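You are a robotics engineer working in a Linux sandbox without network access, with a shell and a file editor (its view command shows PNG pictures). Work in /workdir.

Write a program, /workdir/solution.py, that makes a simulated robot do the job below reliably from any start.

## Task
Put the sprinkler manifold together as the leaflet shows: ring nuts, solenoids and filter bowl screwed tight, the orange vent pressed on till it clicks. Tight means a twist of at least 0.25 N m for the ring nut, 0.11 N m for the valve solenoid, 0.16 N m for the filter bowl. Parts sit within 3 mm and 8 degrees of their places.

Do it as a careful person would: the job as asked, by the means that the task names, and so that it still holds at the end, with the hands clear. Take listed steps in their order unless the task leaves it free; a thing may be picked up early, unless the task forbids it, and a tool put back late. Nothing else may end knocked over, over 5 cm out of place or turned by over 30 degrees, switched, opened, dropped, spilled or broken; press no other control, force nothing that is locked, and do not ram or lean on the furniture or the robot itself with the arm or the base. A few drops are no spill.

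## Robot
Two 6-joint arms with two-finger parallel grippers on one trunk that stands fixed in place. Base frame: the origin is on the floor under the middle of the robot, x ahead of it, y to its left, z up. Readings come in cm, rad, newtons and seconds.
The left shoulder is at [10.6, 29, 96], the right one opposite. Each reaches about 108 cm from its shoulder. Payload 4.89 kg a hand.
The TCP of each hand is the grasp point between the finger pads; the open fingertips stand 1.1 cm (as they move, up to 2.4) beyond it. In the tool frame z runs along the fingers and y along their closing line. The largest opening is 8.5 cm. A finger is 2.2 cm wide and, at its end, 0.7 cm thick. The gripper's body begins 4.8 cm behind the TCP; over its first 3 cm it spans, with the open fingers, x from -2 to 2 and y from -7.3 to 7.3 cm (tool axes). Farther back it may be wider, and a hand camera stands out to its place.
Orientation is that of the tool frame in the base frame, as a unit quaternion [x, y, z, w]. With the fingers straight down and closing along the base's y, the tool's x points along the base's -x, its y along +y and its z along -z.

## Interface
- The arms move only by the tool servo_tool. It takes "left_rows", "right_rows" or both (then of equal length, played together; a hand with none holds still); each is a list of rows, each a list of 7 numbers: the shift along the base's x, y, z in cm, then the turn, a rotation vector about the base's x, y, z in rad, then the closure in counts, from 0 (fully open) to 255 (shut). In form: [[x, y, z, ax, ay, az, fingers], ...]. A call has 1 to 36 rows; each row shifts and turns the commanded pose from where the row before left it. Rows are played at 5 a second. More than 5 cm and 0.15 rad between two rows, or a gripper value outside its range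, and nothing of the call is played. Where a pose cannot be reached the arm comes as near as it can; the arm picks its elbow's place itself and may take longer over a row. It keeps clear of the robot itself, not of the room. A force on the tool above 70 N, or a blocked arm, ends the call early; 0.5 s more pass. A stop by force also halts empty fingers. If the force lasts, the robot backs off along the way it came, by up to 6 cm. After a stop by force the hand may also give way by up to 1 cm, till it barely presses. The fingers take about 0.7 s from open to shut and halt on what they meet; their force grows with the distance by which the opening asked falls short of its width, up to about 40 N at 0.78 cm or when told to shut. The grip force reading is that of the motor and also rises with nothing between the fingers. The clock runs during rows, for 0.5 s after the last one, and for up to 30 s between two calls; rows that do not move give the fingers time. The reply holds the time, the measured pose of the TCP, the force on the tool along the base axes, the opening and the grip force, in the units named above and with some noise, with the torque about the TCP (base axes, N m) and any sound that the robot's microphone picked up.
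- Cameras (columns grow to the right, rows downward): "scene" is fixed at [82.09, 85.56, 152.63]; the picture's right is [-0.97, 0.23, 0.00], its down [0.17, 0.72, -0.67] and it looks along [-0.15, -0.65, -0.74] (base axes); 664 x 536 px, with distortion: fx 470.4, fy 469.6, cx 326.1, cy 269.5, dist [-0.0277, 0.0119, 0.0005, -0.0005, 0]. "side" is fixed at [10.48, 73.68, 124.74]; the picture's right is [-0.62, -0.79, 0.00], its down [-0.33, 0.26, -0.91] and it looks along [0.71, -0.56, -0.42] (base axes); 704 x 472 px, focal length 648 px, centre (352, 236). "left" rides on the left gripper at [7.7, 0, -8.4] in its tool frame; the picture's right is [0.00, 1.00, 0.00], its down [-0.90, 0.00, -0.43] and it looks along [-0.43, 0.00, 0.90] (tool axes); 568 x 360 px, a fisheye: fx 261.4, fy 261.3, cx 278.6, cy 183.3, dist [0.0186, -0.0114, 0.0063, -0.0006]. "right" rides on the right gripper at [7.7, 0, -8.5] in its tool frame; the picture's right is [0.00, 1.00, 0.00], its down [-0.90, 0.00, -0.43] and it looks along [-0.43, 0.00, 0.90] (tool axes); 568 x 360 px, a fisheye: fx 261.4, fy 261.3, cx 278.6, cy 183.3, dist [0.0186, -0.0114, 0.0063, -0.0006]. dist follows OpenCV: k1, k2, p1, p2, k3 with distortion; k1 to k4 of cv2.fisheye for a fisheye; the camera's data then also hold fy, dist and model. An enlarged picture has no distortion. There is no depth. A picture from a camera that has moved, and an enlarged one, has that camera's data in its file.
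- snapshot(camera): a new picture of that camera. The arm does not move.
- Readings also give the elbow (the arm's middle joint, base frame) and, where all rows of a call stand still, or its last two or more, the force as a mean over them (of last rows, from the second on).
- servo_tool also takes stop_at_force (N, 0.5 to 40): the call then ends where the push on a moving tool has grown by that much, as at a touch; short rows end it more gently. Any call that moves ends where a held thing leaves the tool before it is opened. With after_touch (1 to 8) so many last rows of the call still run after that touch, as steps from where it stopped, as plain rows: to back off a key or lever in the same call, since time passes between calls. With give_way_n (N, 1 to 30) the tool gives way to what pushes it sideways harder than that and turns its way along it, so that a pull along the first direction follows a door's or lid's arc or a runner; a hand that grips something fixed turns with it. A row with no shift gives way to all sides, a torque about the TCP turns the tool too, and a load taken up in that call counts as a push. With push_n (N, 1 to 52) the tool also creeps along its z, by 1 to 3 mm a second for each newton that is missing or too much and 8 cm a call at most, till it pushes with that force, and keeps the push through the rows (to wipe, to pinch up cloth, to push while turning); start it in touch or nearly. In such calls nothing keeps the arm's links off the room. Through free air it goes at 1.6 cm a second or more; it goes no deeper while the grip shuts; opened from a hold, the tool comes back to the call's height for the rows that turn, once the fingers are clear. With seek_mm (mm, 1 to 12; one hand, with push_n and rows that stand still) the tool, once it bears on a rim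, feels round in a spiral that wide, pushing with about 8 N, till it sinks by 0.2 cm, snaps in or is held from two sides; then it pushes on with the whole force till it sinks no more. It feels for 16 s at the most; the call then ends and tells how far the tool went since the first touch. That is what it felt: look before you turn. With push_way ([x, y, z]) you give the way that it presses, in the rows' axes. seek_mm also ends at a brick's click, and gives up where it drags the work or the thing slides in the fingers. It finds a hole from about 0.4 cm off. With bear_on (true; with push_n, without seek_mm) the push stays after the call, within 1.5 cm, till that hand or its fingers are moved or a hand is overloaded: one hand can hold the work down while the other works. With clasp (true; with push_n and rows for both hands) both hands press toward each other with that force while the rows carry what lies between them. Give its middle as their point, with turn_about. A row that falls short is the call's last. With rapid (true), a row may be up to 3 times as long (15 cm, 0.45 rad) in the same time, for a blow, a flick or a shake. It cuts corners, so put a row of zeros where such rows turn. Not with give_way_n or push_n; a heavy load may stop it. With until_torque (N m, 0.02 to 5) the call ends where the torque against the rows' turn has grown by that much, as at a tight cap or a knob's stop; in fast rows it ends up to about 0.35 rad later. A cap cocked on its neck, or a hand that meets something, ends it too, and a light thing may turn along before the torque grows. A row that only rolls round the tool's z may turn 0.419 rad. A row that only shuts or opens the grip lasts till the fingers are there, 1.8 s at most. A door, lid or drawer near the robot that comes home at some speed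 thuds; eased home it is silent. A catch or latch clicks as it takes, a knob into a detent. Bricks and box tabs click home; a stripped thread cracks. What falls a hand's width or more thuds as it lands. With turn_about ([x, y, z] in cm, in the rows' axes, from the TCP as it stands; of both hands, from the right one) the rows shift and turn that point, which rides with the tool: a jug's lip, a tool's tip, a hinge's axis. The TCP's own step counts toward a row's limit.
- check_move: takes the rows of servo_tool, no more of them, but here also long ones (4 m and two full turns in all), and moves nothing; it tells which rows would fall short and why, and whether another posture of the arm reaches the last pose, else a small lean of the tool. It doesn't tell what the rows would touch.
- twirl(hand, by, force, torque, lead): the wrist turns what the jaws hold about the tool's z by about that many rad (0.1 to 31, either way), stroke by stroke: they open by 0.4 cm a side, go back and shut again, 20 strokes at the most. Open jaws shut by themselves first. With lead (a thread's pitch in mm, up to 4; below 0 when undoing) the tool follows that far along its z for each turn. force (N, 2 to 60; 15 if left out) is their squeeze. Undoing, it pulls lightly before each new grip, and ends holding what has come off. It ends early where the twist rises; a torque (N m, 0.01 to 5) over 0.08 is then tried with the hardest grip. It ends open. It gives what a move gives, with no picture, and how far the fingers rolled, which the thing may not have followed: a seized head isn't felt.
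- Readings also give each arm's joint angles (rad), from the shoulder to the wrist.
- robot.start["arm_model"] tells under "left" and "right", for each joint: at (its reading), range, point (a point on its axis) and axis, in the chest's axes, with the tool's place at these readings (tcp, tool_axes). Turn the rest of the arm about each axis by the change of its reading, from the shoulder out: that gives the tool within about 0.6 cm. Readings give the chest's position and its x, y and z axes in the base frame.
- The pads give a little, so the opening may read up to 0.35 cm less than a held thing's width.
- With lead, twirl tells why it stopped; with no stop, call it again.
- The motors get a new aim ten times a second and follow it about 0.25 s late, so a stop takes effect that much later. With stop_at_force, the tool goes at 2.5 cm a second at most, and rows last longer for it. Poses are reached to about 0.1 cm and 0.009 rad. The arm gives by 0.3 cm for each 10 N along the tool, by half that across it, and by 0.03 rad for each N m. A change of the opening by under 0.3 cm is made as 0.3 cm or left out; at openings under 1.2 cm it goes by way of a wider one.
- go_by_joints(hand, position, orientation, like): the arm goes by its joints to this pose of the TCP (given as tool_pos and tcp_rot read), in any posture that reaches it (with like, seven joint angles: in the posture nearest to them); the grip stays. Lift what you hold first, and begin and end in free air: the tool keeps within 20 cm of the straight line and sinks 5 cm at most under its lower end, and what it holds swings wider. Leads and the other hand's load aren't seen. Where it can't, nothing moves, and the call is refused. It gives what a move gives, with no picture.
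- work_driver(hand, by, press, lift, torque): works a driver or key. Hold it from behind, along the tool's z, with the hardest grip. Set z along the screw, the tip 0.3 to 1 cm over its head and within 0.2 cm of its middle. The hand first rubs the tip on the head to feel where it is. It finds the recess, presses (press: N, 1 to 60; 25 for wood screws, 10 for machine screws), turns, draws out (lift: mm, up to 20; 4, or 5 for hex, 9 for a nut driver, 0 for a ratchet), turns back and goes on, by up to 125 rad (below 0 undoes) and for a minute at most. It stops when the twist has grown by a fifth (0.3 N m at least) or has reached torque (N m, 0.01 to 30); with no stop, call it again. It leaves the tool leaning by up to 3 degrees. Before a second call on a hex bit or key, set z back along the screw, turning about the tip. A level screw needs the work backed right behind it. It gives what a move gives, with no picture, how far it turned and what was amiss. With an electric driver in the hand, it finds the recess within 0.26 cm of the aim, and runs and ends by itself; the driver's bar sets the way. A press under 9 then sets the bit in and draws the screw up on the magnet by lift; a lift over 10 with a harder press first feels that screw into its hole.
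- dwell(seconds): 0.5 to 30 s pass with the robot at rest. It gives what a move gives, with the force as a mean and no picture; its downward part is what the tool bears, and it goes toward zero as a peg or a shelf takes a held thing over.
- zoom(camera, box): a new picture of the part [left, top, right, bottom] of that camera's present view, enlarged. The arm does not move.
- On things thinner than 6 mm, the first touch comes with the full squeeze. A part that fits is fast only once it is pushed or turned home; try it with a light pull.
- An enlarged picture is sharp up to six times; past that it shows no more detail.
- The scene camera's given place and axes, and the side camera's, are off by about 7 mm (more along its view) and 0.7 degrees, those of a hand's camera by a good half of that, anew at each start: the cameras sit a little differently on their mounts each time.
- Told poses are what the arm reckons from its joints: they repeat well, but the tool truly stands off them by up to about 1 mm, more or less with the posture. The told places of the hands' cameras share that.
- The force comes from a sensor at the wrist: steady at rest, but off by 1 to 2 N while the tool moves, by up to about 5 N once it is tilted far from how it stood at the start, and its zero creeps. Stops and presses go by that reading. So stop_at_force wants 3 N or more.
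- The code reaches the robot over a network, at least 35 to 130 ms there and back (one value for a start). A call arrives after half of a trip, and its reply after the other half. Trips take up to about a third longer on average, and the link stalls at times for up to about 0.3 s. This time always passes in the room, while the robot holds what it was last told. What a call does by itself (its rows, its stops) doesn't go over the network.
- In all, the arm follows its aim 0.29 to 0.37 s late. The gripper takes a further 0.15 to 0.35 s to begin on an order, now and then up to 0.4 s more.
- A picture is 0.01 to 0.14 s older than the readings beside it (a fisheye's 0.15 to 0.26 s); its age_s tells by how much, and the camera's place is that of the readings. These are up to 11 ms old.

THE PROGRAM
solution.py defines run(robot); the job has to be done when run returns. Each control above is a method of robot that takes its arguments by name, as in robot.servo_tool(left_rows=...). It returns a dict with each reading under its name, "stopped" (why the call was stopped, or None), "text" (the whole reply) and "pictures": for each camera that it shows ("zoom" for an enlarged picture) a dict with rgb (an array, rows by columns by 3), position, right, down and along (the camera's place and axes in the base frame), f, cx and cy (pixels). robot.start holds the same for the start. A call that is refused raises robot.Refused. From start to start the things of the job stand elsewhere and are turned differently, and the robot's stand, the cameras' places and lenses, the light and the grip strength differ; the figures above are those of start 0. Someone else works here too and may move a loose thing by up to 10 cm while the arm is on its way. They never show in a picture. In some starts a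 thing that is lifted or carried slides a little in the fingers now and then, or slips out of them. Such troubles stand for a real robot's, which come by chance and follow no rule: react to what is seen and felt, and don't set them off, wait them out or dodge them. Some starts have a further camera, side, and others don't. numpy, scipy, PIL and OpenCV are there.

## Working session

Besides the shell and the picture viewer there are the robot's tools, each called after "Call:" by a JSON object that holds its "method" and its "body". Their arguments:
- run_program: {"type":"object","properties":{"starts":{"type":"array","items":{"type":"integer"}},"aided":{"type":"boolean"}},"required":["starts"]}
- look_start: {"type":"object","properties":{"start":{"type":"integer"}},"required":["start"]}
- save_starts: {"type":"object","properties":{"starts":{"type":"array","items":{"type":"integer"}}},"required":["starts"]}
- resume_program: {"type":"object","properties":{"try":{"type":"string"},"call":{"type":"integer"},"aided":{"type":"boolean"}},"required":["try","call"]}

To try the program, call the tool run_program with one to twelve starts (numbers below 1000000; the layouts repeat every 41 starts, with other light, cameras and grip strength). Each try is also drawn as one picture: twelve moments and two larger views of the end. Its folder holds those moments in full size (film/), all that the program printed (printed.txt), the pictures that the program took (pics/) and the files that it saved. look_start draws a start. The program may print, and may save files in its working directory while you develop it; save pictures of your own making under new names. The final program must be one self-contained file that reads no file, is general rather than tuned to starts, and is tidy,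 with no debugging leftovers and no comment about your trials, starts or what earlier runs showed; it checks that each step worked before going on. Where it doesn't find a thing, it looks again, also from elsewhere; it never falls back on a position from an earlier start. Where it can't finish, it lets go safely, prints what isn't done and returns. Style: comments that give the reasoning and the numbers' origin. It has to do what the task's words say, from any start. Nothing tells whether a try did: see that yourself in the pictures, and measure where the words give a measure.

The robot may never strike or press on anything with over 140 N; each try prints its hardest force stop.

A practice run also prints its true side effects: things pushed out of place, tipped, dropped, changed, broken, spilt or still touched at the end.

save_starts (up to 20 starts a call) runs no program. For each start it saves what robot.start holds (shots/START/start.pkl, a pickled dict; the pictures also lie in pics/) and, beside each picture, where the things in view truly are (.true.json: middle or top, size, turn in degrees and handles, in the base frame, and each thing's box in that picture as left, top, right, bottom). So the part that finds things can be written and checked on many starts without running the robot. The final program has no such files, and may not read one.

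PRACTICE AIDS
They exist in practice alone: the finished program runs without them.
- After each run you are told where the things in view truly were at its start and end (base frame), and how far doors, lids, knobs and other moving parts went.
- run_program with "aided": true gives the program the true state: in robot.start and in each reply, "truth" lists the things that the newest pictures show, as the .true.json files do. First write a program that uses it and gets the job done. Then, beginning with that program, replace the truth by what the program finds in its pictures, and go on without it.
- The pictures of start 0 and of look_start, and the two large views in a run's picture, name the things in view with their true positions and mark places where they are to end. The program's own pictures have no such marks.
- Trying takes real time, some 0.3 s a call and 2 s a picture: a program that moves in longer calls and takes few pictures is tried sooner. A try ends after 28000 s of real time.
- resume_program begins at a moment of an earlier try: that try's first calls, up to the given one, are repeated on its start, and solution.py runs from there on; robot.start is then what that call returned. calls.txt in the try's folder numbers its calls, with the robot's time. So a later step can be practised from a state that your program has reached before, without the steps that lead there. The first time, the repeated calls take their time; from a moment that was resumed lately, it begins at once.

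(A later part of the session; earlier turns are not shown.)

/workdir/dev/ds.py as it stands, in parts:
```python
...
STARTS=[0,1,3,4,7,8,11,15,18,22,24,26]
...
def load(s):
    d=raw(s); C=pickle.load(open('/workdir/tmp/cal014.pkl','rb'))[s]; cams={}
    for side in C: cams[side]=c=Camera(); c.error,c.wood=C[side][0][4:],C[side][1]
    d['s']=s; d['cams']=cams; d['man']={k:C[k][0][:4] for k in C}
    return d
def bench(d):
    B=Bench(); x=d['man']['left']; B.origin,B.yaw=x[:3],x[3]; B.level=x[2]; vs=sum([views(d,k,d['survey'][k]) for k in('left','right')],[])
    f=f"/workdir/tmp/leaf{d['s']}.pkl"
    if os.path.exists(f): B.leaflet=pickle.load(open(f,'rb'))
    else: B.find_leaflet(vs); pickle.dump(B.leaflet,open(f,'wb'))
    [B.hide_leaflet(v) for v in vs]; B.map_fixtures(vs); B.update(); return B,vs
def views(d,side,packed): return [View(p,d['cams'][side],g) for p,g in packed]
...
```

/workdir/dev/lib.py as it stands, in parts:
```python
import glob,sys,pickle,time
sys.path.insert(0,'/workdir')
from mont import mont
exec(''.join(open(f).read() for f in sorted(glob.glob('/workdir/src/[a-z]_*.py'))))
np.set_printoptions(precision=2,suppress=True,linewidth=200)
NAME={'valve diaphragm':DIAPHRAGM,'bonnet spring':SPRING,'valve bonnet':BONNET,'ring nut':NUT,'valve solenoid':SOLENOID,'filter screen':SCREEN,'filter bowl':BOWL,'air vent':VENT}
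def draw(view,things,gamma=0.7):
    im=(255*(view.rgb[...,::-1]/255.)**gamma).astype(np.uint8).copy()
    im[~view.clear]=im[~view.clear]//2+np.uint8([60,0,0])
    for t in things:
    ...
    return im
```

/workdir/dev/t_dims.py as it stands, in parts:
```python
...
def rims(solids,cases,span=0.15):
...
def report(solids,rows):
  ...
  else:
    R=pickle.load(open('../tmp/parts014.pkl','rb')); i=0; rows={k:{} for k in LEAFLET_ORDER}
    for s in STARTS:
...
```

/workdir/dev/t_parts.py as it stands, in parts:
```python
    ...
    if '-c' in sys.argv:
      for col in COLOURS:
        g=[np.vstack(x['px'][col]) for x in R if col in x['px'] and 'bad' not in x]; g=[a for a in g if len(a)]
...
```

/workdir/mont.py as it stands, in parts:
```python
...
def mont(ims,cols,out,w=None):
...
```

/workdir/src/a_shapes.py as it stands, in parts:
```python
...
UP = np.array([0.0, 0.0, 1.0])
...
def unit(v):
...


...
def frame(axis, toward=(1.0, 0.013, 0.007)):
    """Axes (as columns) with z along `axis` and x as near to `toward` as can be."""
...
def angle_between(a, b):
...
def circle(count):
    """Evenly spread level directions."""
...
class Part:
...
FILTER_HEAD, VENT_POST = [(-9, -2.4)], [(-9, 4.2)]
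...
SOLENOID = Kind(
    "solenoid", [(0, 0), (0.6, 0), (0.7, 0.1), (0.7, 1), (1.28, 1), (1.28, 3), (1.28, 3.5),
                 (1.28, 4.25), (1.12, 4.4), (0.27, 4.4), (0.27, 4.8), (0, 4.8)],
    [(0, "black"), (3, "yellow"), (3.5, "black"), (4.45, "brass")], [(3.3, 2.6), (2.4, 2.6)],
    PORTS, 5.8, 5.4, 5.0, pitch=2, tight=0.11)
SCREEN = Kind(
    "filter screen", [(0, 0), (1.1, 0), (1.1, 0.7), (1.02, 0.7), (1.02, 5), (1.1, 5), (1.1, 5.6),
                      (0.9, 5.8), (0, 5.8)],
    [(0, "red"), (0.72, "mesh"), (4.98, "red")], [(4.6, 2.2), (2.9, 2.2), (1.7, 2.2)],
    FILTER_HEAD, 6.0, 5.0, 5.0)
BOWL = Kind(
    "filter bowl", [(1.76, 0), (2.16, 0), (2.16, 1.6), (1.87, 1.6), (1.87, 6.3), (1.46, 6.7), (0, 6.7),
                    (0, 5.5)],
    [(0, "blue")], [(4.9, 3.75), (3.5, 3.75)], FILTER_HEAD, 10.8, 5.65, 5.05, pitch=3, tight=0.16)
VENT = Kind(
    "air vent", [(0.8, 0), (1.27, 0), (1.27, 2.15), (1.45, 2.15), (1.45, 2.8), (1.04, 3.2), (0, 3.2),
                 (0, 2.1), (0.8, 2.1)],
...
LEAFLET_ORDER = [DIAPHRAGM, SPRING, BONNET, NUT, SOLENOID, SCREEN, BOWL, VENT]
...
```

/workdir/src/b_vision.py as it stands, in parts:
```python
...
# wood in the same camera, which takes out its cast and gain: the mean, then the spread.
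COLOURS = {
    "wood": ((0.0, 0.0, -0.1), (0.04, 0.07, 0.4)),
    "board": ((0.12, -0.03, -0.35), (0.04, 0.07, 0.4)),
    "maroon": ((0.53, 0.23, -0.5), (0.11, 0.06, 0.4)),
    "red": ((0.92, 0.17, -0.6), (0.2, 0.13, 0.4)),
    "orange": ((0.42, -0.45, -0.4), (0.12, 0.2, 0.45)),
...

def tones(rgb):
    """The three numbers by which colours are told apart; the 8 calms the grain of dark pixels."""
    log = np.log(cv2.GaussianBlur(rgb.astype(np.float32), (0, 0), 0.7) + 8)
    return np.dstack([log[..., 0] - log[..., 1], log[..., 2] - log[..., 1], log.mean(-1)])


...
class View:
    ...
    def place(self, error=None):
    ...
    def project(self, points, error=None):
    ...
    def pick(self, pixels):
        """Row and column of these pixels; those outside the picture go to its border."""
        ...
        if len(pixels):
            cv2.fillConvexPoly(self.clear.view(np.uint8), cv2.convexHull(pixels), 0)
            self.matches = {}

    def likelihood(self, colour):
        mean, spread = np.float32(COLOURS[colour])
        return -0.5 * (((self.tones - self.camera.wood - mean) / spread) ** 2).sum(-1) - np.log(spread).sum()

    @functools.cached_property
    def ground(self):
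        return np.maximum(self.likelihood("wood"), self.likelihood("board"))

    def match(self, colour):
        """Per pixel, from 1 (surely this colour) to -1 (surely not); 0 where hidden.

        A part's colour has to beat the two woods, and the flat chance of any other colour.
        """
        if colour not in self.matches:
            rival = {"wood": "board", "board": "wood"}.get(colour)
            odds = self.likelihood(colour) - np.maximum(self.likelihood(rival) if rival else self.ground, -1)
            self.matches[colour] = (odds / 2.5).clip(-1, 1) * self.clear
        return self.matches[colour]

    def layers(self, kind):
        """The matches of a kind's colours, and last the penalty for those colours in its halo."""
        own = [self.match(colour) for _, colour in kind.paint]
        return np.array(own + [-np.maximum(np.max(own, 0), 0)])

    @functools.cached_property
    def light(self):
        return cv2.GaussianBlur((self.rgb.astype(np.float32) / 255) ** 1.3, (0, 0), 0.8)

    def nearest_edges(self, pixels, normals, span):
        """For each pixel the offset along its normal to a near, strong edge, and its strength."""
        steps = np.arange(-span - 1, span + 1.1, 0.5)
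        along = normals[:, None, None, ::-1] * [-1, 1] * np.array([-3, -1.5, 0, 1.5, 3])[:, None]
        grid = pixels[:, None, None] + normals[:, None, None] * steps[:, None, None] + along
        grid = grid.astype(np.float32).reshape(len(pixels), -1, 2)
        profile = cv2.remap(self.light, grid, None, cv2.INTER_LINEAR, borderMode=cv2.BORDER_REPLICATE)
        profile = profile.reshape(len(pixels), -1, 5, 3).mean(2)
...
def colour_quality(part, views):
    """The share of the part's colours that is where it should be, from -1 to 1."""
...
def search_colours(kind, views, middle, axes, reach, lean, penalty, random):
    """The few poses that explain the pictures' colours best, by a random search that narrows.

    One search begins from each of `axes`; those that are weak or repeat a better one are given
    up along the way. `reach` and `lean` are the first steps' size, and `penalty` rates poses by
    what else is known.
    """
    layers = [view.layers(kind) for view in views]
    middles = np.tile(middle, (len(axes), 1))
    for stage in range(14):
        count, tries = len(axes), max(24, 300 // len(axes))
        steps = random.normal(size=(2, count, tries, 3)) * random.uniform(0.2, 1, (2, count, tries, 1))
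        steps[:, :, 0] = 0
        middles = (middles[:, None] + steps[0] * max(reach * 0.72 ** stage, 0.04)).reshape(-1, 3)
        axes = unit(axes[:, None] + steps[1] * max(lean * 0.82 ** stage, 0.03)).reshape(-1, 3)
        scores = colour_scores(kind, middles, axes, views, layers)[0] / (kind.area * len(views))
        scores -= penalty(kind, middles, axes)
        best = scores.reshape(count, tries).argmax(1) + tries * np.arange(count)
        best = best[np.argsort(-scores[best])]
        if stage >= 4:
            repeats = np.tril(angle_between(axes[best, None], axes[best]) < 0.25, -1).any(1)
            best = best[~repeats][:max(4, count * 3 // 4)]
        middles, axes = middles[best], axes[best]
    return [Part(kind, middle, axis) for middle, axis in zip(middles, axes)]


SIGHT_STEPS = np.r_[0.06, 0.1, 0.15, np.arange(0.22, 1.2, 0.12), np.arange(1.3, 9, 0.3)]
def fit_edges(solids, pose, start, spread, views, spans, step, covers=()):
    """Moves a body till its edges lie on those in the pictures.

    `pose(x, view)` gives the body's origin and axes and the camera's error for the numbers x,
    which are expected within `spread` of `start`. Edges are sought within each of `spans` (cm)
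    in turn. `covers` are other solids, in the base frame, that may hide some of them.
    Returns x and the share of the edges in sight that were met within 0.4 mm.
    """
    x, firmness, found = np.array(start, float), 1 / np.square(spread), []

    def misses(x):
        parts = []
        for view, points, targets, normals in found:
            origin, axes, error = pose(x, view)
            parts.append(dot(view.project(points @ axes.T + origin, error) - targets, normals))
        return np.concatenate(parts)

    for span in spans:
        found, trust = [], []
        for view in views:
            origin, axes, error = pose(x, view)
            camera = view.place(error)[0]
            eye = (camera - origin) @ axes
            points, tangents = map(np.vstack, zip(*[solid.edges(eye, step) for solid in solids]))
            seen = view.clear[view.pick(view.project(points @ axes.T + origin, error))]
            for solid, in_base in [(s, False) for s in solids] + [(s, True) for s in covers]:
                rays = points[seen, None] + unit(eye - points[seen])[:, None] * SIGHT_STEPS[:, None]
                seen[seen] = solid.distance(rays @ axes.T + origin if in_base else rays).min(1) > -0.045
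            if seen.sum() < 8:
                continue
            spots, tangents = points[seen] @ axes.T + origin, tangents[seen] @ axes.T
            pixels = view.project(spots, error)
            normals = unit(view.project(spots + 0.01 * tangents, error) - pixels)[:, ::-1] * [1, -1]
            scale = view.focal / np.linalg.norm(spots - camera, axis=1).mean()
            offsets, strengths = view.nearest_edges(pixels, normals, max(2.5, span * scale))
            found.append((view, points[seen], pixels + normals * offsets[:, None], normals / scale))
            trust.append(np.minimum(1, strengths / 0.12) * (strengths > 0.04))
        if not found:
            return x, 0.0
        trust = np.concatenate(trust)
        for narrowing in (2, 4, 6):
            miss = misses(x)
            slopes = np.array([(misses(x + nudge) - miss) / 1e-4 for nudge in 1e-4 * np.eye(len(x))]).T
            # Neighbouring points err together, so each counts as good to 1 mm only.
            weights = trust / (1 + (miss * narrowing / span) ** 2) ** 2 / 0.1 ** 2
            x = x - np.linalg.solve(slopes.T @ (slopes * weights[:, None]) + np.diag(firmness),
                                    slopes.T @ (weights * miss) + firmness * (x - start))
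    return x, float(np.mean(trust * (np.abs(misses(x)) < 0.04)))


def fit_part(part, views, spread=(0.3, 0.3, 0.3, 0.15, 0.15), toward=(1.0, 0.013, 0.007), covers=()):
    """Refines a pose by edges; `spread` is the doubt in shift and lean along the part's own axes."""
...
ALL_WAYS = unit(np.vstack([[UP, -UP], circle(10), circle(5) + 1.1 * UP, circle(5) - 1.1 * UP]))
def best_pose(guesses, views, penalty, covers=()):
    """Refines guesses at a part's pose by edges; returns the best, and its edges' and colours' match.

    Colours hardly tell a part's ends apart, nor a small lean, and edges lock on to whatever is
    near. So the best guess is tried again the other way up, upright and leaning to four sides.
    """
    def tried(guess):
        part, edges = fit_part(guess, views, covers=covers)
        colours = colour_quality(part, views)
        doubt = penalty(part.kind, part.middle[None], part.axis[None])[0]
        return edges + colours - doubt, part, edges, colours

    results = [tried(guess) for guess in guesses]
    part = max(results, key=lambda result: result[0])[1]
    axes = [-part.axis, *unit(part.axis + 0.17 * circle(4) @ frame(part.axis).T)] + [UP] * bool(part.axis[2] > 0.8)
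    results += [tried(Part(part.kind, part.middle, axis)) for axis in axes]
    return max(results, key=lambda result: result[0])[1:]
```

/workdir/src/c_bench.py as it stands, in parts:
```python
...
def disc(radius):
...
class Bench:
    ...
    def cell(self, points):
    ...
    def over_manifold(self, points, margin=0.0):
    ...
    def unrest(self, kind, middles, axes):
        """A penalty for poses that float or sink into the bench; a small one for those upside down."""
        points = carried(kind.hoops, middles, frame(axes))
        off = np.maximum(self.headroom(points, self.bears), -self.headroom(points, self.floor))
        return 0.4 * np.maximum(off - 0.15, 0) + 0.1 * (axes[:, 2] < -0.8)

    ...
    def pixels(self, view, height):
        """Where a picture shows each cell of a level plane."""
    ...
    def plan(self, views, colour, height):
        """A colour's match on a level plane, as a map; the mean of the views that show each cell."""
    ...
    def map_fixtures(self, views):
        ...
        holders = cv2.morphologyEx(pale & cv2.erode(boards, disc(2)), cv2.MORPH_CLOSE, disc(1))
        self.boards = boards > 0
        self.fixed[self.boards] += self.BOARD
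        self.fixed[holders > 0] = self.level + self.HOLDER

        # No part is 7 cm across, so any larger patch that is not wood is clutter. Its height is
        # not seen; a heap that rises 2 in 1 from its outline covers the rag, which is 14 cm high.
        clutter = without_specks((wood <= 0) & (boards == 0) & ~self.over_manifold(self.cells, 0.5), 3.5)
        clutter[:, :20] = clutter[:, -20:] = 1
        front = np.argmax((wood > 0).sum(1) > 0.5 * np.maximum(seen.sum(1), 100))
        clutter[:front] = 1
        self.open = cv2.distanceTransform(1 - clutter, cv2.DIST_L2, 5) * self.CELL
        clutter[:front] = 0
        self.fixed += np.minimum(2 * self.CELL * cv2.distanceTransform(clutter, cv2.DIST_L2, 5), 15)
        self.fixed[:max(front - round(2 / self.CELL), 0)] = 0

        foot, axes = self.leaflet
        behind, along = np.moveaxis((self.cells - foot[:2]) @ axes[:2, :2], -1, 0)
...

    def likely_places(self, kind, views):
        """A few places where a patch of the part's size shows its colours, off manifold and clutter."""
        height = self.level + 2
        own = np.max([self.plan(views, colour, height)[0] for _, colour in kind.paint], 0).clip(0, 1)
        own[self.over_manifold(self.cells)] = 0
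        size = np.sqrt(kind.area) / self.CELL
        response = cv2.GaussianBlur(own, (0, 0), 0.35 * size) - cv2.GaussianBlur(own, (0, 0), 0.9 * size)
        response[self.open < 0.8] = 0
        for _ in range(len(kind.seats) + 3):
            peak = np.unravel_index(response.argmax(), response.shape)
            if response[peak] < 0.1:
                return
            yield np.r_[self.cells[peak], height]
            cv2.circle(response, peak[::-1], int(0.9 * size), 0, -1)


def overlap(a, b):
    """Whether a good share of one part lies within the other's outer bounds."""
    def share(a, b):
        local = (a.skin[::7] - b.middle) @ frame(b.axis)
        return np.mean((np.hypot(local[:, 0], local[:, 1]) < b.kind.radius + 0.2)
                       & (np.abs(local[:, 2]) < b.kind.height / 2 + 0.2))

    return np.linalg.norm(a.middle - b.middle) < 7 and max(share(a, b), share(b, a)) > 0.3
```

View /workdir/tmp/m.png

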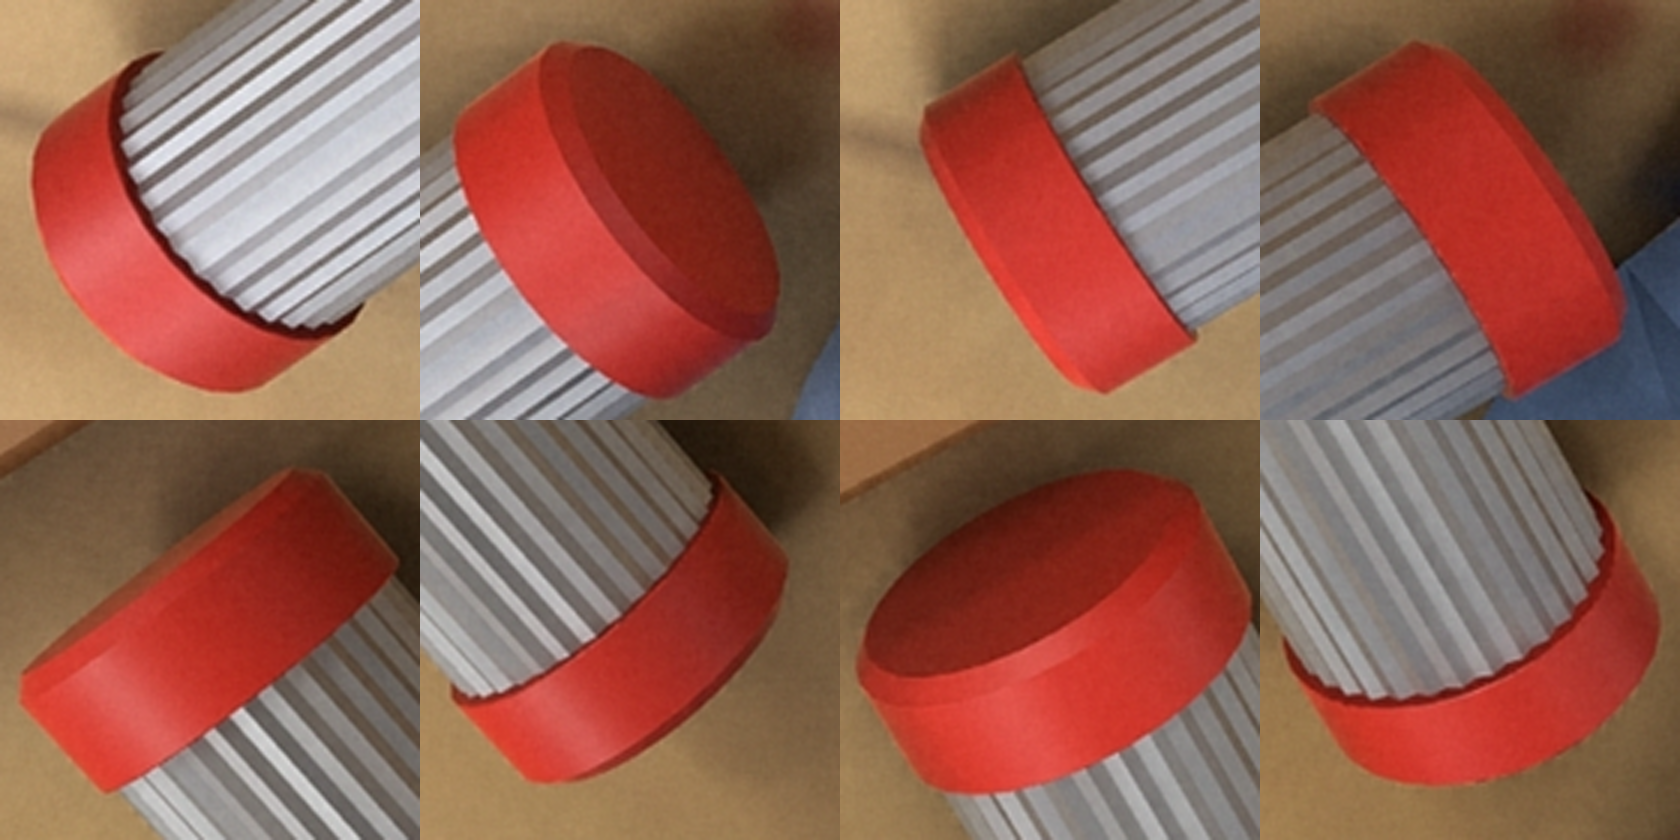

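```bash
cd /workdir; python3 - <<'E'
p='src/b_vision.py'; s=open(p).read()
a=s.index("COLOURS = {"); b=s.index("def tones")
s=s[:a]+'''COLOURS = [
    ("wood", (0.0, 0.0, -0.1), (0.04, 0.07, 0.4)),
    ("board", (0.12, -0.03, -0.45), (0.04, 0.07, 0.35)),
    ("maroon", (0.52, 0.22, -0.55), (0.1, 0.07, 0.4)),
    ("red", (0.9, 0.16, -0.6), (0.19, 0.13, 0.45)),
    ("orange", (0.47, -0.48, -0.6), (0.11, 0.2, 0.55)),
    ("orange", (0.2, -0.1, 0.07), (0.05, 0.12, 0.15)),   # washed out where the light falls on it
    ("yellow", (0.0, -0.9, -0.3), (0.09, 0.3, 0.4)),
    ("brass", (0.08, -0.55, -0.6), (0.1, 0.25, 0.55)),
    ("green", (-0.77, -0.13, -0.6), (0.17, 0.11, 0.45)),
    ("blue", (-0.62, 0.77, -0.6), (0.17, 0.1, 0.55)),
    ("grey", (-0.18, 0.33, -0.15), (0.055, 0.07, 0.4)),
    ("black", (-0.13, 0.3, -1.05), (0.07, 0.08, 0.35)),
    ("white", (-0.12, 0.27, 0.2), (0.07, 0.07, 0.3)),
    ("steel", (-0.12, 0.28, -0.15), (0.08, 0.09, 0.4)),
    ("mesh", (-0.12, 0.28, -0.2), (0.07, 0.08, 0.35)),
    ("mesh", (0.01, 0.11, -0.62), (0.045, 0.04, 0.2)),   # where it mirrors the bench
]


'''+s[b:]
s=s.replace('''        mean, spread = np.float32(COLOURS[colour])
        return -0.5 * (((self.tones - self.camera.wood - mean) / spread) ** 2).sum(-1) - np.log(spread).sum()
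''','''        return np.max([-0.5 * (((self.tones - self.camera.wood - mean) / spread) ** 2).sum(-1) - np.log(spread).sum()
                       for mean, spread in np.float32([entry[1:] for entry in COLOURS if entry[0] == colour])], 0)
''')
s=s.replace('''        middles, axes = middles[best], axes[best]
    return [Part''','''        middles, axes = middles[best], axes[best]
        if stage == 4:   # outlines are much the same end for end
            middles, axes = np.r_[middles, middles[:3]], np.r_[axes, -axes[:3]]
    return [Part''').replace("max(24, 300 // len(axes))","max(30, 400 // len(axes))").replace("max(reach * 0.72 ** stage, 0.04)","max(reach * 0.78 ** stage, 0.04)").replace("for stage in range(14)","for stage in range(16)")
open(p,'w').write(s)
p='src/a_shapes.py'; s=open(p).read()
a=s.index('    "filter screen"'); b=s.index("    FILTER_HEAD, 6.0")
s=s[:a]+'''    "filter screen", [(0, 0), (1, 0), (1.1, 0.1), (1.1, 0.7), (1, 0.7), (1, 4.9), (1.1, 4.9), (1.1, 5.65),
                      (0.95, 5.8), (0, 5.8)],
    [(0, "red"), (0.72, "mesh"), (4.88, "red")], [(4.6, 2.2), (2.9, 2.2), (1.7, 2.2)],
'''+s[b:]
s=s.replace("[(0, 0), (0.6, 0), (0.7, 0.1), (0.7, 1)","[(0, 0), (0.55, 0), (0.7, 0.15), (0.7, 1)").replace("(1.28, 4.25), (1.12, 4.4)","(1.28, 4.2), (1.08, 4.4)")
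s=s.replace("[(1.76, 0), (2.16, 0), (2.16, 1.6), (1.87, 1.6), (1.87, 6.3), (1.46, 6.7)","[(1.8, 0), (2.14, 0), (2.14, 1.6), (1.86, 1.6), (1.86, 6.3), (1.45, 6.7)")
s=s.replace("(1.27, 2.15), (1.45, 2.15), (1.45, 2.8), (1.04, 3.2)","(1.27, 2.1), (1.46, 2.1), (1.46, 2.8), (1.05, 3.2)")
open(p,'w').write(s)
p='src/c_bench.py'; s=open(p).read()
s=s.replace('''"""A penalty for poses that float or sink into the bench; a small one for those upside down."""''','''"""A penalty for poses that float or sink into the bench; small ones for the unusual."""''')
s=s.replace("+ 0.1 * (axes[:, 2] < -0.8)","+ 0.15 * (axes[:, 2] < -0.8) + 0.06 * (axes[:, 2] < 0.9995)")
open(p,'w').write(s)
p='src/b_vision.py'; s=open(p).read()
s=s.replace('''    def tried(guess):
        part, edges = fit_part(guess, views, covers=covers)
''','''    def tried(guess):
        lean = 0.002 if guess.axis is UP else 0.15
        part, edges = fit_part(guess, views, (0.3, 0.3, 0.3, lean, lean), covers=covers)
''').replace("[UP] * bool(part.axis[2] > 0.8)","[UP] * bool(abs(part.axis[2]) > 0.8)")
open(p,'w').write(s)
E
cd dev; sed -i 's/for col in COLOURS:/for col in set(c[0] for c in COLOURS):/' t_parts.py; export OMP_NUM_THREADS=1; time python3 t_parts.py; python3 t_dims.py p | grep screen
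```

```text
diaphragm 24 cq [0.63 0.95 0.98] eq [0.75 0.83 0.88] d0 [0.05 0.37] te [1. 2.] t 0.98 err [-0.01  0.01  0.15] [0.04 0.03 0.15] 
     BAD
spring 24 cq [0.42 0.73 0.87] eq [0.64 0.77 0.83] d0 [0.07 0.22] te [0. 8.] t 0.87 err [ 0.03 -0.01 -0.02] [0.04 0.02 0.04] 
     BAD 3:0.1,8/0 18:0.1,7/0
bonnet 24 cq [0.94 0.97 0.99] eq [0.8  0.94 0.96] d0 [0.12 0.49] te [0. 1.] t 1.22 err [-0.01 -0.    0.06] [0.03 0.03 0.06] 
     BAD
ring nut 24 cq [0.74 0.83 0.89] eq [0.72 0.8  0.85] d0 [0.07 0.22] te [1. 2.] t 1.42 err [ 0.05 -0.   -0.  ] [0.06 0.05 0.03] 
     BAD
solenoid 24 cq [0.56 0.72 0.81] eq [0.68 0.87 0.94] d0 [0.08 0.19] te [0. 1.] t 1.21 err [0.03 0.01 0.04] [0.05 0.03 0.04] 
     BAD
filter screen 12 cq [0.8  0.86 0.92] eq [0.75 0.85 0.9 ] d0 [0.06 0.12] te [0. 0.] t 1.18 err [-0.   -0.01  0.09] [0.03 0.03 0.09] 
     BAD
filter bowl 12 cq [0.67 0.8  0.87] eq [0.37 0.61 0.87] d0 [0.24 0.39] te [1. 7.] t 1.16 err [0.05 0.01 0.02] [0.07 0.05 0.08] 
     BAD 4:0.6,107/108 18:0.3,102/109
air vent 12 cq [0.56 0.83 0.99] eq [0.56 0.7  0.76] d0 [0.08 0.26] te [2. 2.] t 1.13 err [-0.01 -0.02  0.11] [0.04 0.06 0.11] 
     BAD
filter screen [0. 0. 0.] (1.00-0.02,-2.90-0.02|0.9) (1.10+0.00,-2.80-0.01|0.9) (1.10-0.00,-2.20+0.07|0.8) (1.00+0.01,-2.20+0.07|0.9) (1.00+0.01,2.00+0.06|0.8) (1.10-0.01,2.00+0.07|0.9) (1.10-0.00,2.75-0.01|0.9) (0.95+0.03,2.90-0.02|0.9)
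real	1m40.984s
user	3m16.514s
sys	0m1.380s
```

```bash
cd /workdir; python3 - <<'E'
p='src/a_shapes.py'; s=open(p).read()
a=s.index('    "filter screen"'); b=s.index("    FILTER_HEAD, 6.0")
s=s[:a]+'''    "filter screen", [(0, 0), (0.98, 0), (1.1, 0.12), (1.1, 0.8), (1, 0.8), (1, 5), (1.1, 5), (1.1, 5.68),
                      (0.98, 5.8), (0, 5.8)],
    [(0, "red"), (0.82, "mesh"), (4.98, "red")], [(4.6, 2.2), (2.9, 2.2), (1.7, 2.2)],
'''+s[b:]
s=s.replace("                    (0, 5.5)]","                    (0, 5.5), (1.5, 1.4), (1.8, 1.4)]")
open(p,'w').write(s)
E
cd dev; python3 - <<'E'
from t_dims import *
R=pickle.load(open('../tmp/parts014.pkl','rb'))
for name,k,ss in(('screen',SCREEN,[(8,),(11,),(0,1,3,4,7,15,18,22,24,26)]),('bowl',BOWL,[(1,3,7,8,18,22,24,26)])):
  for grp in ss:
    C=[]
    for s in grp:
        d=load(s)
        for (t,side,packed),x in zip(d['parts'],[x for x in R if x['s']==s]):
            if NAME[t['name']] is k:
                vs=views(d,side,packed); p,q=fit_part(Part(k,*x['p']),vs); C+=[(v,p.middle,frame(p.axis)) for v in vs]
    report([k.solid],rims([k.solid],C,.25 if k is BOWL else .15))
E
```

```text
[0. 0. 0.] (0.98-0.00,-2.90-0.00|0.9) (1.10-0.00,-2.78-0.00|0.9) (1.10-0.02,-2.10+0.01|0.9) (1.00+0.00,-2.10+0.00|0.9) (1.00-0.00,2.10-0.00|0.9) (1.10-0.00,2.10-0.00|1.0) (1.10-0.01,2.78+0.02|0.7) (0.98+0.01,2.90-0.01|1.0)
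[0. 0. 0.] (0.98+0.01,-2.90+0.01|1.0) (1.10+0.00,-2.78+0.00|0.9) (1.10-0.01,-2.10+0.03|0.8) (1.00+0.02,-2.10+0.02|1.0) (1.00+0.02,2.10-0.00|0.9) (1.10-0.00,2.10-0.00|0.9) (1.10+0.00,2.78-0.00|0.8) (0.98-0.00,2.90-0.00|1.0)
[0. 0. 0.] (0.98+0.02,-2.90-0.02|1.0) (1.10-0.01,-2.78-0.01|0.9) (1.10-0.00,-2.10-0.00|0.9) (1.00+0.01,-2.10+0.02|1.0) (1.10-0.00,2.10+0.00|1.0) (1.10-0.00,2.78-0.00|0.9) (0.98+0.00,2.90+0.01|0.8)
[0. 0. 0.] (1.80+0.04,-3.35-0.02|0.3) (2.14-0.02,-3.35+0.02|0.5) (2.14-0.03,-1.75-0.03|0.5) (1.86+0.00,-1.75+0.03|0.7) (1.86-0.01,2.95-0.01|0.8) (1.45-0.00,3.35-0.00|0.7) (1.50-0.05,-1.95+0.09|0.4) (1.80+0.02,-1.95-0.00|0.2)
```

```bash
cd /workdir; python3 - <<'E'
p='src/a_shapes.py'; s=open(p).read()
s=s.replace("[(1.8, 0), (2.14, 0), (2.14, 1.6), (1.86, 1.6)","[(1.83, 0), (2.12, 0), (2.12, 1.6), (1.86, 1.6)").replace("(0, 5.5), (1.5, 1.4), (1.8, 1.4)]","(0, 5.5), (1.45, 1.5)]")
open(p,'w').write(s)
p='src/b_vision.py'; s=open(p).read()
s=s.replace("    Returns x and the share of the edges in sight that were met within 0.4 mm.","    Returns x and the share of the edges in sight that were met, within 0.4 mm or 0.7 pixels.")
s=s.replace("        found, trust = [], []\n","        found, trust, slack = [], [], []\n")
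s=s.replace("            trust.append(np.minimum(1, strengths / 0.12) * (strengths > 0.04))\n","            trust.append(np.minimum(1, strengths / 0.12) * (strengths > 0.04))\n            slack += [max(0.04, 0.7 / scale)] * len(pixels)\n")
s=s.replace("(np.abs(misses(x)) < 0.04)","(np.abs(misses(x)) < slack)")
open(p,'w').write(s)
E
cd dev; cat > t_wide.py <<'E'
from ds import *
def one(s):
    d=load(s); B,vs=bench(d); random=np.random.default_rng(0); T=[t for t in d['truth'] if t['name'] in NAME]; out=[]; t0=time.time()
    for kind in LEAFLET_ORDER:
        for near in B.likely_places(kind,vs):
            showing=[v for v in vs if v.clear[v.pick(v.project(near))]]
            if not showing: continue
            p=search_colours(kind,showing,near,ALL_WAYS,0.9,0.45,B.unrest,random)[0]; c0=colour_quality(p,showing)
            p,e=fit_part(p,showing); c=colour_quality(p,showing)
            err=min(np.linalg.norm(p.middle-t['centre']) for t in T if NAME[t['name']] is kind)
            other=min((np.linalg.norm(p.middle-t['centre']),t['name']) for t in T)
            out.append((s,kind.name,err,c0,c,e,len(showing),p.middle,other,B.open[B.cell(p.middle)]))
    miss=[(s,t['name'],t['centre']) for t in T if not any(o[1]==NAME[t['name']].name and np.linalg.norm(o[7]-t['centre'])<1.2 for o in out)]
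    return out,miss,time.time()-t0
if __name__=='__main__':
    R=Pool(2).map(one,STARTS); O=sum([r[0] for r in R],[]); print('missed',sum([r[1] for r in R],[]),R[0][2]); pickle.dump(O,open('../tmp/wide.pkl','wb'))
    for k in LEAFLET_ORDER:
        g=np.array([o[2:6] for o in O if o[1]==k.name and o[2]<1.2]); print(k.name,'true: err',np.percentile(g[:,0],[50,100]),'c',np.percentile(g[:,2],[0,10,50]),'e',np.percentile(g[:,3],[0,10,50]),'c+e',np.percentile(g[:,2]+g[:,3],[0,10,50]))
        f=sorted([o for o in O if o[1]==k.name and o[2]>=1.2],key=lambda o:-o[4]-o[5]); print('    false',len(f),*[f"s{o[0]} c{o[4]:.2f} e{o[5]:.2f} n{o[6]} {o[8][1][-5:] if o[8][0]<3 else o[7][:2].round()};" for o in f[:5]])
E
export OMP_NUM_THREADS=1; time python3 t_wide.py
```

```text
missed [(0, 'filter screen', [87.4, 57.4, 78.1]), (1, 'filter screen', [89.9, 48.9, 78.1]), (3, 'filter screen', [75.4, 42.9, 78.1]), (4, 'valve diaphragm', [98.0, 41.4, 75.0]), (4, 'filter screen', [78.5, 37.8, 78.1]), (4, 'valve solenoid', [84.7, -4.8, 76.5]), (7, 'filter screen', [89.9, 65.5, 76.9]), (8, 'bonnet spring', [75.3, 52.2, 76.3]), (11, 'valve solenoid', [87.9, -7.2, 76.5]), (15, 'filter screen', [75.8, 54.0, 76.9]), (15, 'valve solenoid', [83.8, -17.7, 76.5]), (18, 'filter screen', [85.2, 46.5, 78.1]), (22, 'valve diaphragm', [97.8, 44.2, 75.0]), (22, 'filter screen', [88.1, 59.2, 76.9]), (24, 'valve diaphragm', [99.1, 43.6, 75.0]), (24, 'filter screen', [90.1, 60.0, 76.9]), (26, 'filter screen', [75.6, 70.8, 76.9])] 18.21313738822937
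diaphragm true: err [0.2  0.63] c [0.52 0.76 0.85] e [0.43 0.56 0.65] c+e [0.95 1.35 1.51]
    false 39 s4 c0.46 e0.20 n1 [71. 88.]; s15 c0.25 e0.07 n1 [74. 89.]; s15 c0.13 e0.13 n1 [72. 88.]; s11 c-0.09 e0.31 n3 creen; s8 c-0.12 e0.24 n3 creen;
spring true: err [0.23 0.42] c [0.63 0.77 0.84] e [0.43 0.51 0.59] c+e [1.2  1.25 1.44]
    false 37 s7 c0.69 e0.50 n3 enoid; s11 c0.74 e0.37 n3 creen; s1 c0.74 e0.36 n3 enoid; s4 c0.67 e0.42 n4 enoid; s11 c0.68 e0.41 n3 creen;
bonnet true: err [0.13 0.91] c [0.84 0.9  0.96] e [0.28 0.56 0.67] c+e [1.12 1.49 1.63]
    false 0
ring nut true: err [0.23 0.62] c [0.67 0.78 0.82] e [0.41 0.49 0.56] c+e [1.13 1.31 1.37]
    false 18 s4 c0.83 e0.28 n1 [78. 89.]; s4 c0.87 e0.24 n1 [116. -43.]; s15 c0.85 e0.23 n1 [76. 89.]; s4 c0.83 e0.19 n1 [116. -43.]; s22 c0.71 e0.29 n2 [120.  -5.];
solenoid true: err [0.21 0.44] c [0.16 0.24 0.41] e [0.44 0.53 0.66] c+e [0.76 0.85 1.03]
    false 39 s15 c0.69 e0.24 n1 [75. 89.]; s4 c0.68 e0.22 n1 [75. 89.]; s4 c0.64 e0.25 n1 [74. 89.]; s15 c0.66 e0.21 n1 [76. 88.]; s15 c0.62 e0.25 n1 [75. 89.];
filter screen true: err [0.14 0.18] c [0.86 0.86 0.87] e [0.71 0.71 0.72] c+e [1.57 1.57 1.59]
    false 46 s4 c0.45 e0.26 n1 [117. -44.]; s4 c0.47 e0.23 n1 [114. -43.]; s15 c0.42 e0.14 n1 [74. 90.]; s15 c0.20 e0.27 n3 g nut; s24 c0.27 e0.18 n3 g nut;
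filter bowl true: err [0.37 1.17] c [0.5  0.62 0.75] e [0.26 0.28 0.51] c+e [0.8  0.91 1.24]
    false 4 s26 c0.76 e0.28 n2  bowl; s15 c0.66 e0.34 n2  bowl; s7 c0.64 e0.35 n3  bowl; s1 c0.61 e0.25 n3  bowl;
air vent true: err [0.27 0.54] c [0.52 0.65 0.87] e [0.3  0.38 0.79] c+e [0.87 1.08 1.67]
    false 0
real	1m48.819s
user	3m27.851s
sys	0m6.609s
```

```bash
cd /workdir/dev; cat > t_wcol.py <<'E'
from ds import *
R=pickle.load(open('../tmp/parts014.pkl','rb')); px={}; ims=[]
for s in STARTS:
    d=load(s); B,vs=bench(d)
    for (t,side,packed),x in zip(d['parts'],[x for x in R if x['s']==s]):
        k=NAME[t['name']]; p=Part(k,*x['p']); P,Cc,A=k.dots
        n=sum(v.clear[v.pick(v.project(p.middle))] for v in vs)
        if n<2 or B.open[B.cell(p.middle)]<2.5: print(s,k.name,p.middle,n,B.open[B.cell(p.middle)])
        for v in vs:
            sight=unit(p.middle-v.place()[0]); i=int(round(np.degrees(angle_between(p.axis,sight))/10))
            r,c=v.pick(v.project(p.middle+P[i]@frame(p.axis,sight).T))
            for b,(_,col) in enumerate(k.paint): m=(Cc[i]==b)&v.clear[r,c]; px.setdefault(col,[]).append(np.c_[v.tones[r,c]-v.camera.wood,v.match(col)[r,c]][m])
            if k is SOLENOID and s in(4,11) and v.clear[r,c].all():
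                u=v.project(p.middle).astype(int); sl=np.s_[max(0,u[1]-40):u[1]+40,max(0,u[0]-40):u[0]+40]; ims+=[v.rgb[sl][...,::-1],np.uint8(127+127*np.dstack([v.match('black')]*3))[sl]]
mont(ims[:16],8,'../tmp/m.png',200)
for col,a in px.items():
    a=np.vstack(a); q=np.percentile(a[:,:3],[16,50,84],axis=0); print(col,'miss %.2f'%np.mean(a[:,3]<0),q[1],(q[2]-q[0])/2)
E
python3 t_wcol.py
```

```text
maroon miss 0.10 [ 0.46  0.22 -0.48] [0.11 0.05 0.14]
white miss 0.12 [-0.08  0.26  0.07] [0.1  0.04 0.33]
steel miss 0.09 [-0.14  0.29 -0.12] [0.06 0.07 0.29]
green miss 0.03 [-0.79 -0.13 -0.61] [0.17 0.07 0.29]
red miss 0.10 [ 0.71  0.16 -0.48] [0.24 0.11 0.34]
mesh miss 0.18 [ 0.01  0.17 -0.59] [0.12 0.1  0.22]
grey miss 0.09 [-0.19  0.34  0.01] [0.05 0.05 0.33]
black miss 0.33 [-0.09  0.23 -0.9 ] [0.1  0.17 0.42]
yellow miss 0.07 [-0.04 -0.46 -0.17] [0.08 0.22 0.36]
brass miss 0.37 [ 0.06 -0.2  -0.77] [0.07 0.13 0.42]
blue miss 0.14 [-0.54  0.73 -0.45] [0.19 0.11 0.49]
orange miss 0.11 [ 0.36 -0.33 -0.46] [0.17 0.28 0.53]
```

View /workdir/tmp/m.png

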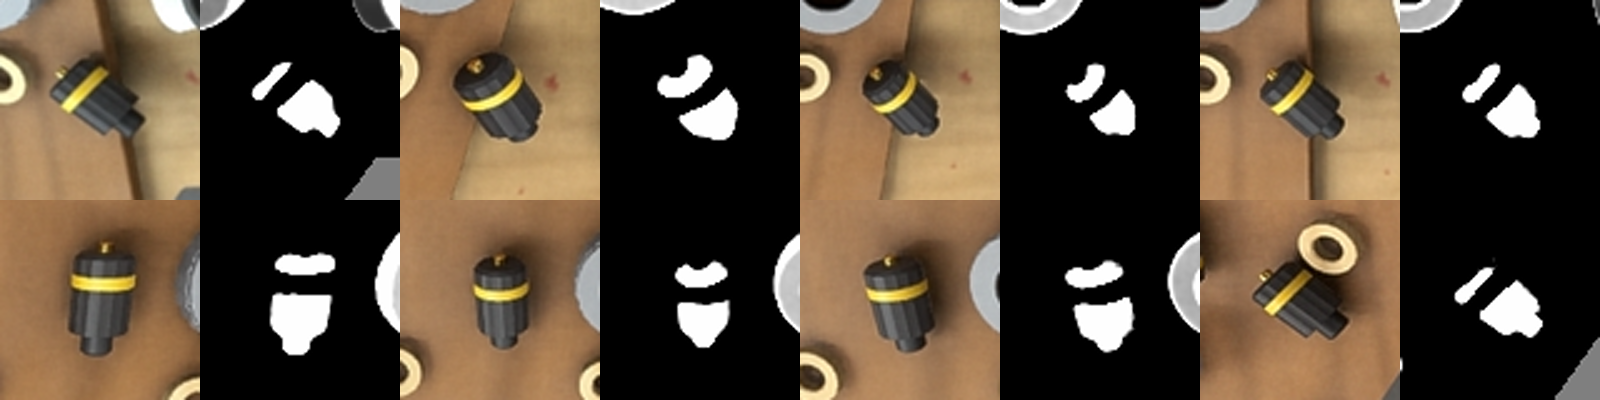

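```bash
cd /workdir; python3 - <<'E'
p='src/b_vision.py'; s=open(p).read()
a=s.index("    def likelihood"); b=s.index("    def layers")
s=s[:a]+'''    @functools.cached_property
    def likelihoods(self):
        """The log of each colour's likelihood, per pixel."""
        channels, result = cv2.split(self.tones - self.camera.wood), {}
        for name, means, spreads in COLOURS:
            value = -0.5 * sum(((channel - mean) / spread) ** 2 for channel, mean, spread in zip(channels, means, spreads))
            result[name] = np.maximum(value - float(np.log(spreads).sum()), result.get(name, -99)).astype(np.float16)
        return result

    def match(self, colour):
        """Per pixel, from 1 (surely this colour) to -1 (surely not); 0 where hidden.

        A colour has to beat the two woods and a flat chance of anything else. The parts' other
        colours, many of them near alike, count against it only where they fit far better.
        """
        if colour not in self.matches:
            rival = np.float32(-1)
            for name, value in self.likelihoods.items():
                if name != colour:
                    rival = np.maximum(rival, np.float32(value) - (0 if name in ("wood", "board") else 3.5))
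            self.matches[colour] = ((self.likelihoods[colour] - rival) / 2.5).clip(-1, 1) * self.clear
        return self.matches[colour]

'''+s[b:]
s=s.replace(".astype(np.float16)","").replace("np.float32(value) - (0","value - (0")
open(p,'w').write(s)
p='src/c_bench.py'; s=open(p).read()
a=s.index("    def likely_places"); b=s.index("def overlap")
s=s[:a]+'''    def likely_places(self, kind, views):
        """A few places where all pictures agree on a small patch of the part's main colour."""
        size = np.sqrt(kind.area) / self.CELL
        heights = self.level + np.arange(1, kind.height + self.BOARD, 1.4)
        responses = []
        for height in heights:
            own = self.plan(views, kind.paint[0][1], height)[0].clip(0, 1) * ~self.over_manifold(self.cells)
            responses.append(cv2.GaussianBlur(own, (0, 0), 0.3 * size) - cv2.GaussianBlur(own, (0, 0), 0.9 * size))
        response, layer = np.max(responses, 0) * (self.open > 0.8), np.argmax(responses, 0)
        for _ in range(len(kind.seats) + 3):
            peak = np.unravel_index(response.argmax(), response.shape)
            if response[peak] < 0.06:
                return
            yield np.r_[self.cells[peak], (heights[layer[peak]] + self.level + 2) / 2]
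            cv2.circle(response, peak[::-1], int(0.9 * size), 0, -1)


'''+s[b:]
s=s.replace("        clutter[:, :20] = clutter[:, -20:] = 1\n","        clutter[:, :20] = clutter[:, -20:] = clutter[-60:] = 1\n        clutter = cv2.morphologyEx(clutter, cv2.MORPH_CLOSE, disc(3))\n")
open(p,'w').write(s)
E
cd dev; sed -i 's/ALL_WAYS,0.9,0.45/ALL_WAYS,1.2,0.45/' t_wide.py; export OMP_NUM_THREADS=1; time python3 t_wide.py
```

```text
missed [(3, 'bonnet spring', [71.6, 45.3, 76.3]), (4, 'bonnet spring', [74.2, 43.3, 76.3]), (8, 'bonnet spring', [75.3, 52.2, 76.3])] 20.50350332260132
diaphragm true: err [0.2  0.69] c [0.41 0.71 0.83] e [0.39 0.56 0.63] c+e [0.8  1.3  1.46]
    false 2 s24 c-0.18 e0.28 n3 creen; s22 c-0.25 e0.29 n3 creen;
spring true: err [0.19 0.41] c [0.63 0.75 0.83] e [0.45 0.49 0.59] c+e [1.2  1.22 1.41]
    false 39 s8 c0.68 e0.40 n2 creen; s11 c0.68 e0.38 n3 creen; s7 c0.55 e0.49 n3 enoid; s11 c0.67 e0.36 n3 creen; s4 c0.79 e0.24 n1 [71. 89.];
bonnet true: err [0.17 0.71] c [0.87 0.89 0.94] e [0.33 0.52 0.68] c+e [1.22 1.39 1.63]
    false 0
ring nut true: err [0.21 0.56] c [0.57 0.69 0.78] e [0.48 0.51 0.57] c+e [1.07 1.24 1.35]
    false 12 s15 c0.85 e0.30 n1 [79. 89.]; s15 c0.75 e0.19 n1 [77. 89.]; s4 c0.62 e0.10 n1 [73. 90.]; s8 c0.14 e0.31 n3 creen; s11 c0.13 e0.28 n3 creen;
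solenoid true: err [0.22 0.62] c [0.13 0.18 0.35] e [0.41 0.53 0.66] c+e [0.54 0.83 0.99]
    false 21 s4 c0.81 e0.46 n1 [108. -43.]; s15 c0.68 e0.25 n1 [75. 89.]; s15 c0.64 e0.22 n1 [76. 89.]; s24 c0.57 e0.30 n5 [93. 18.]; s15 c0.65 e0.21 n1 [75. 88.];
filter screen true: err [0.14 0.36] c [0.47 0.49 0.66] e [0.6  0.66 0.72] c+e [1.21 1.24 1.37]
    false 1 s22 c-0.33 e0.18 n4 hragm;
filter bowl true: err [0.29 1.2 ] c [0.51 0.61 0.77] e [0.27 0.33 0.55] c+e [0.88 1.01 1.33]
    false 14 s26 c0.82 e0.29 n1 [75. 85.]; s1 c0.78 e0.28 n1 [72. 80.]; s11 c0.73 e0.30 n2 [77. 69.]; s26 c0.78 e0.25 n2 [77. 78.]; s0 c0.76 e0.26 n2 [75. 75.];
air vent true: err [0.21 0.53] c [0.52 0.56 0.83] e [0.33 0.35 0.78] c+e [0.89 1.11 1.56]
    false 0
real	2m0.668s
user	3m48.121s
sys	0m7.778s
```

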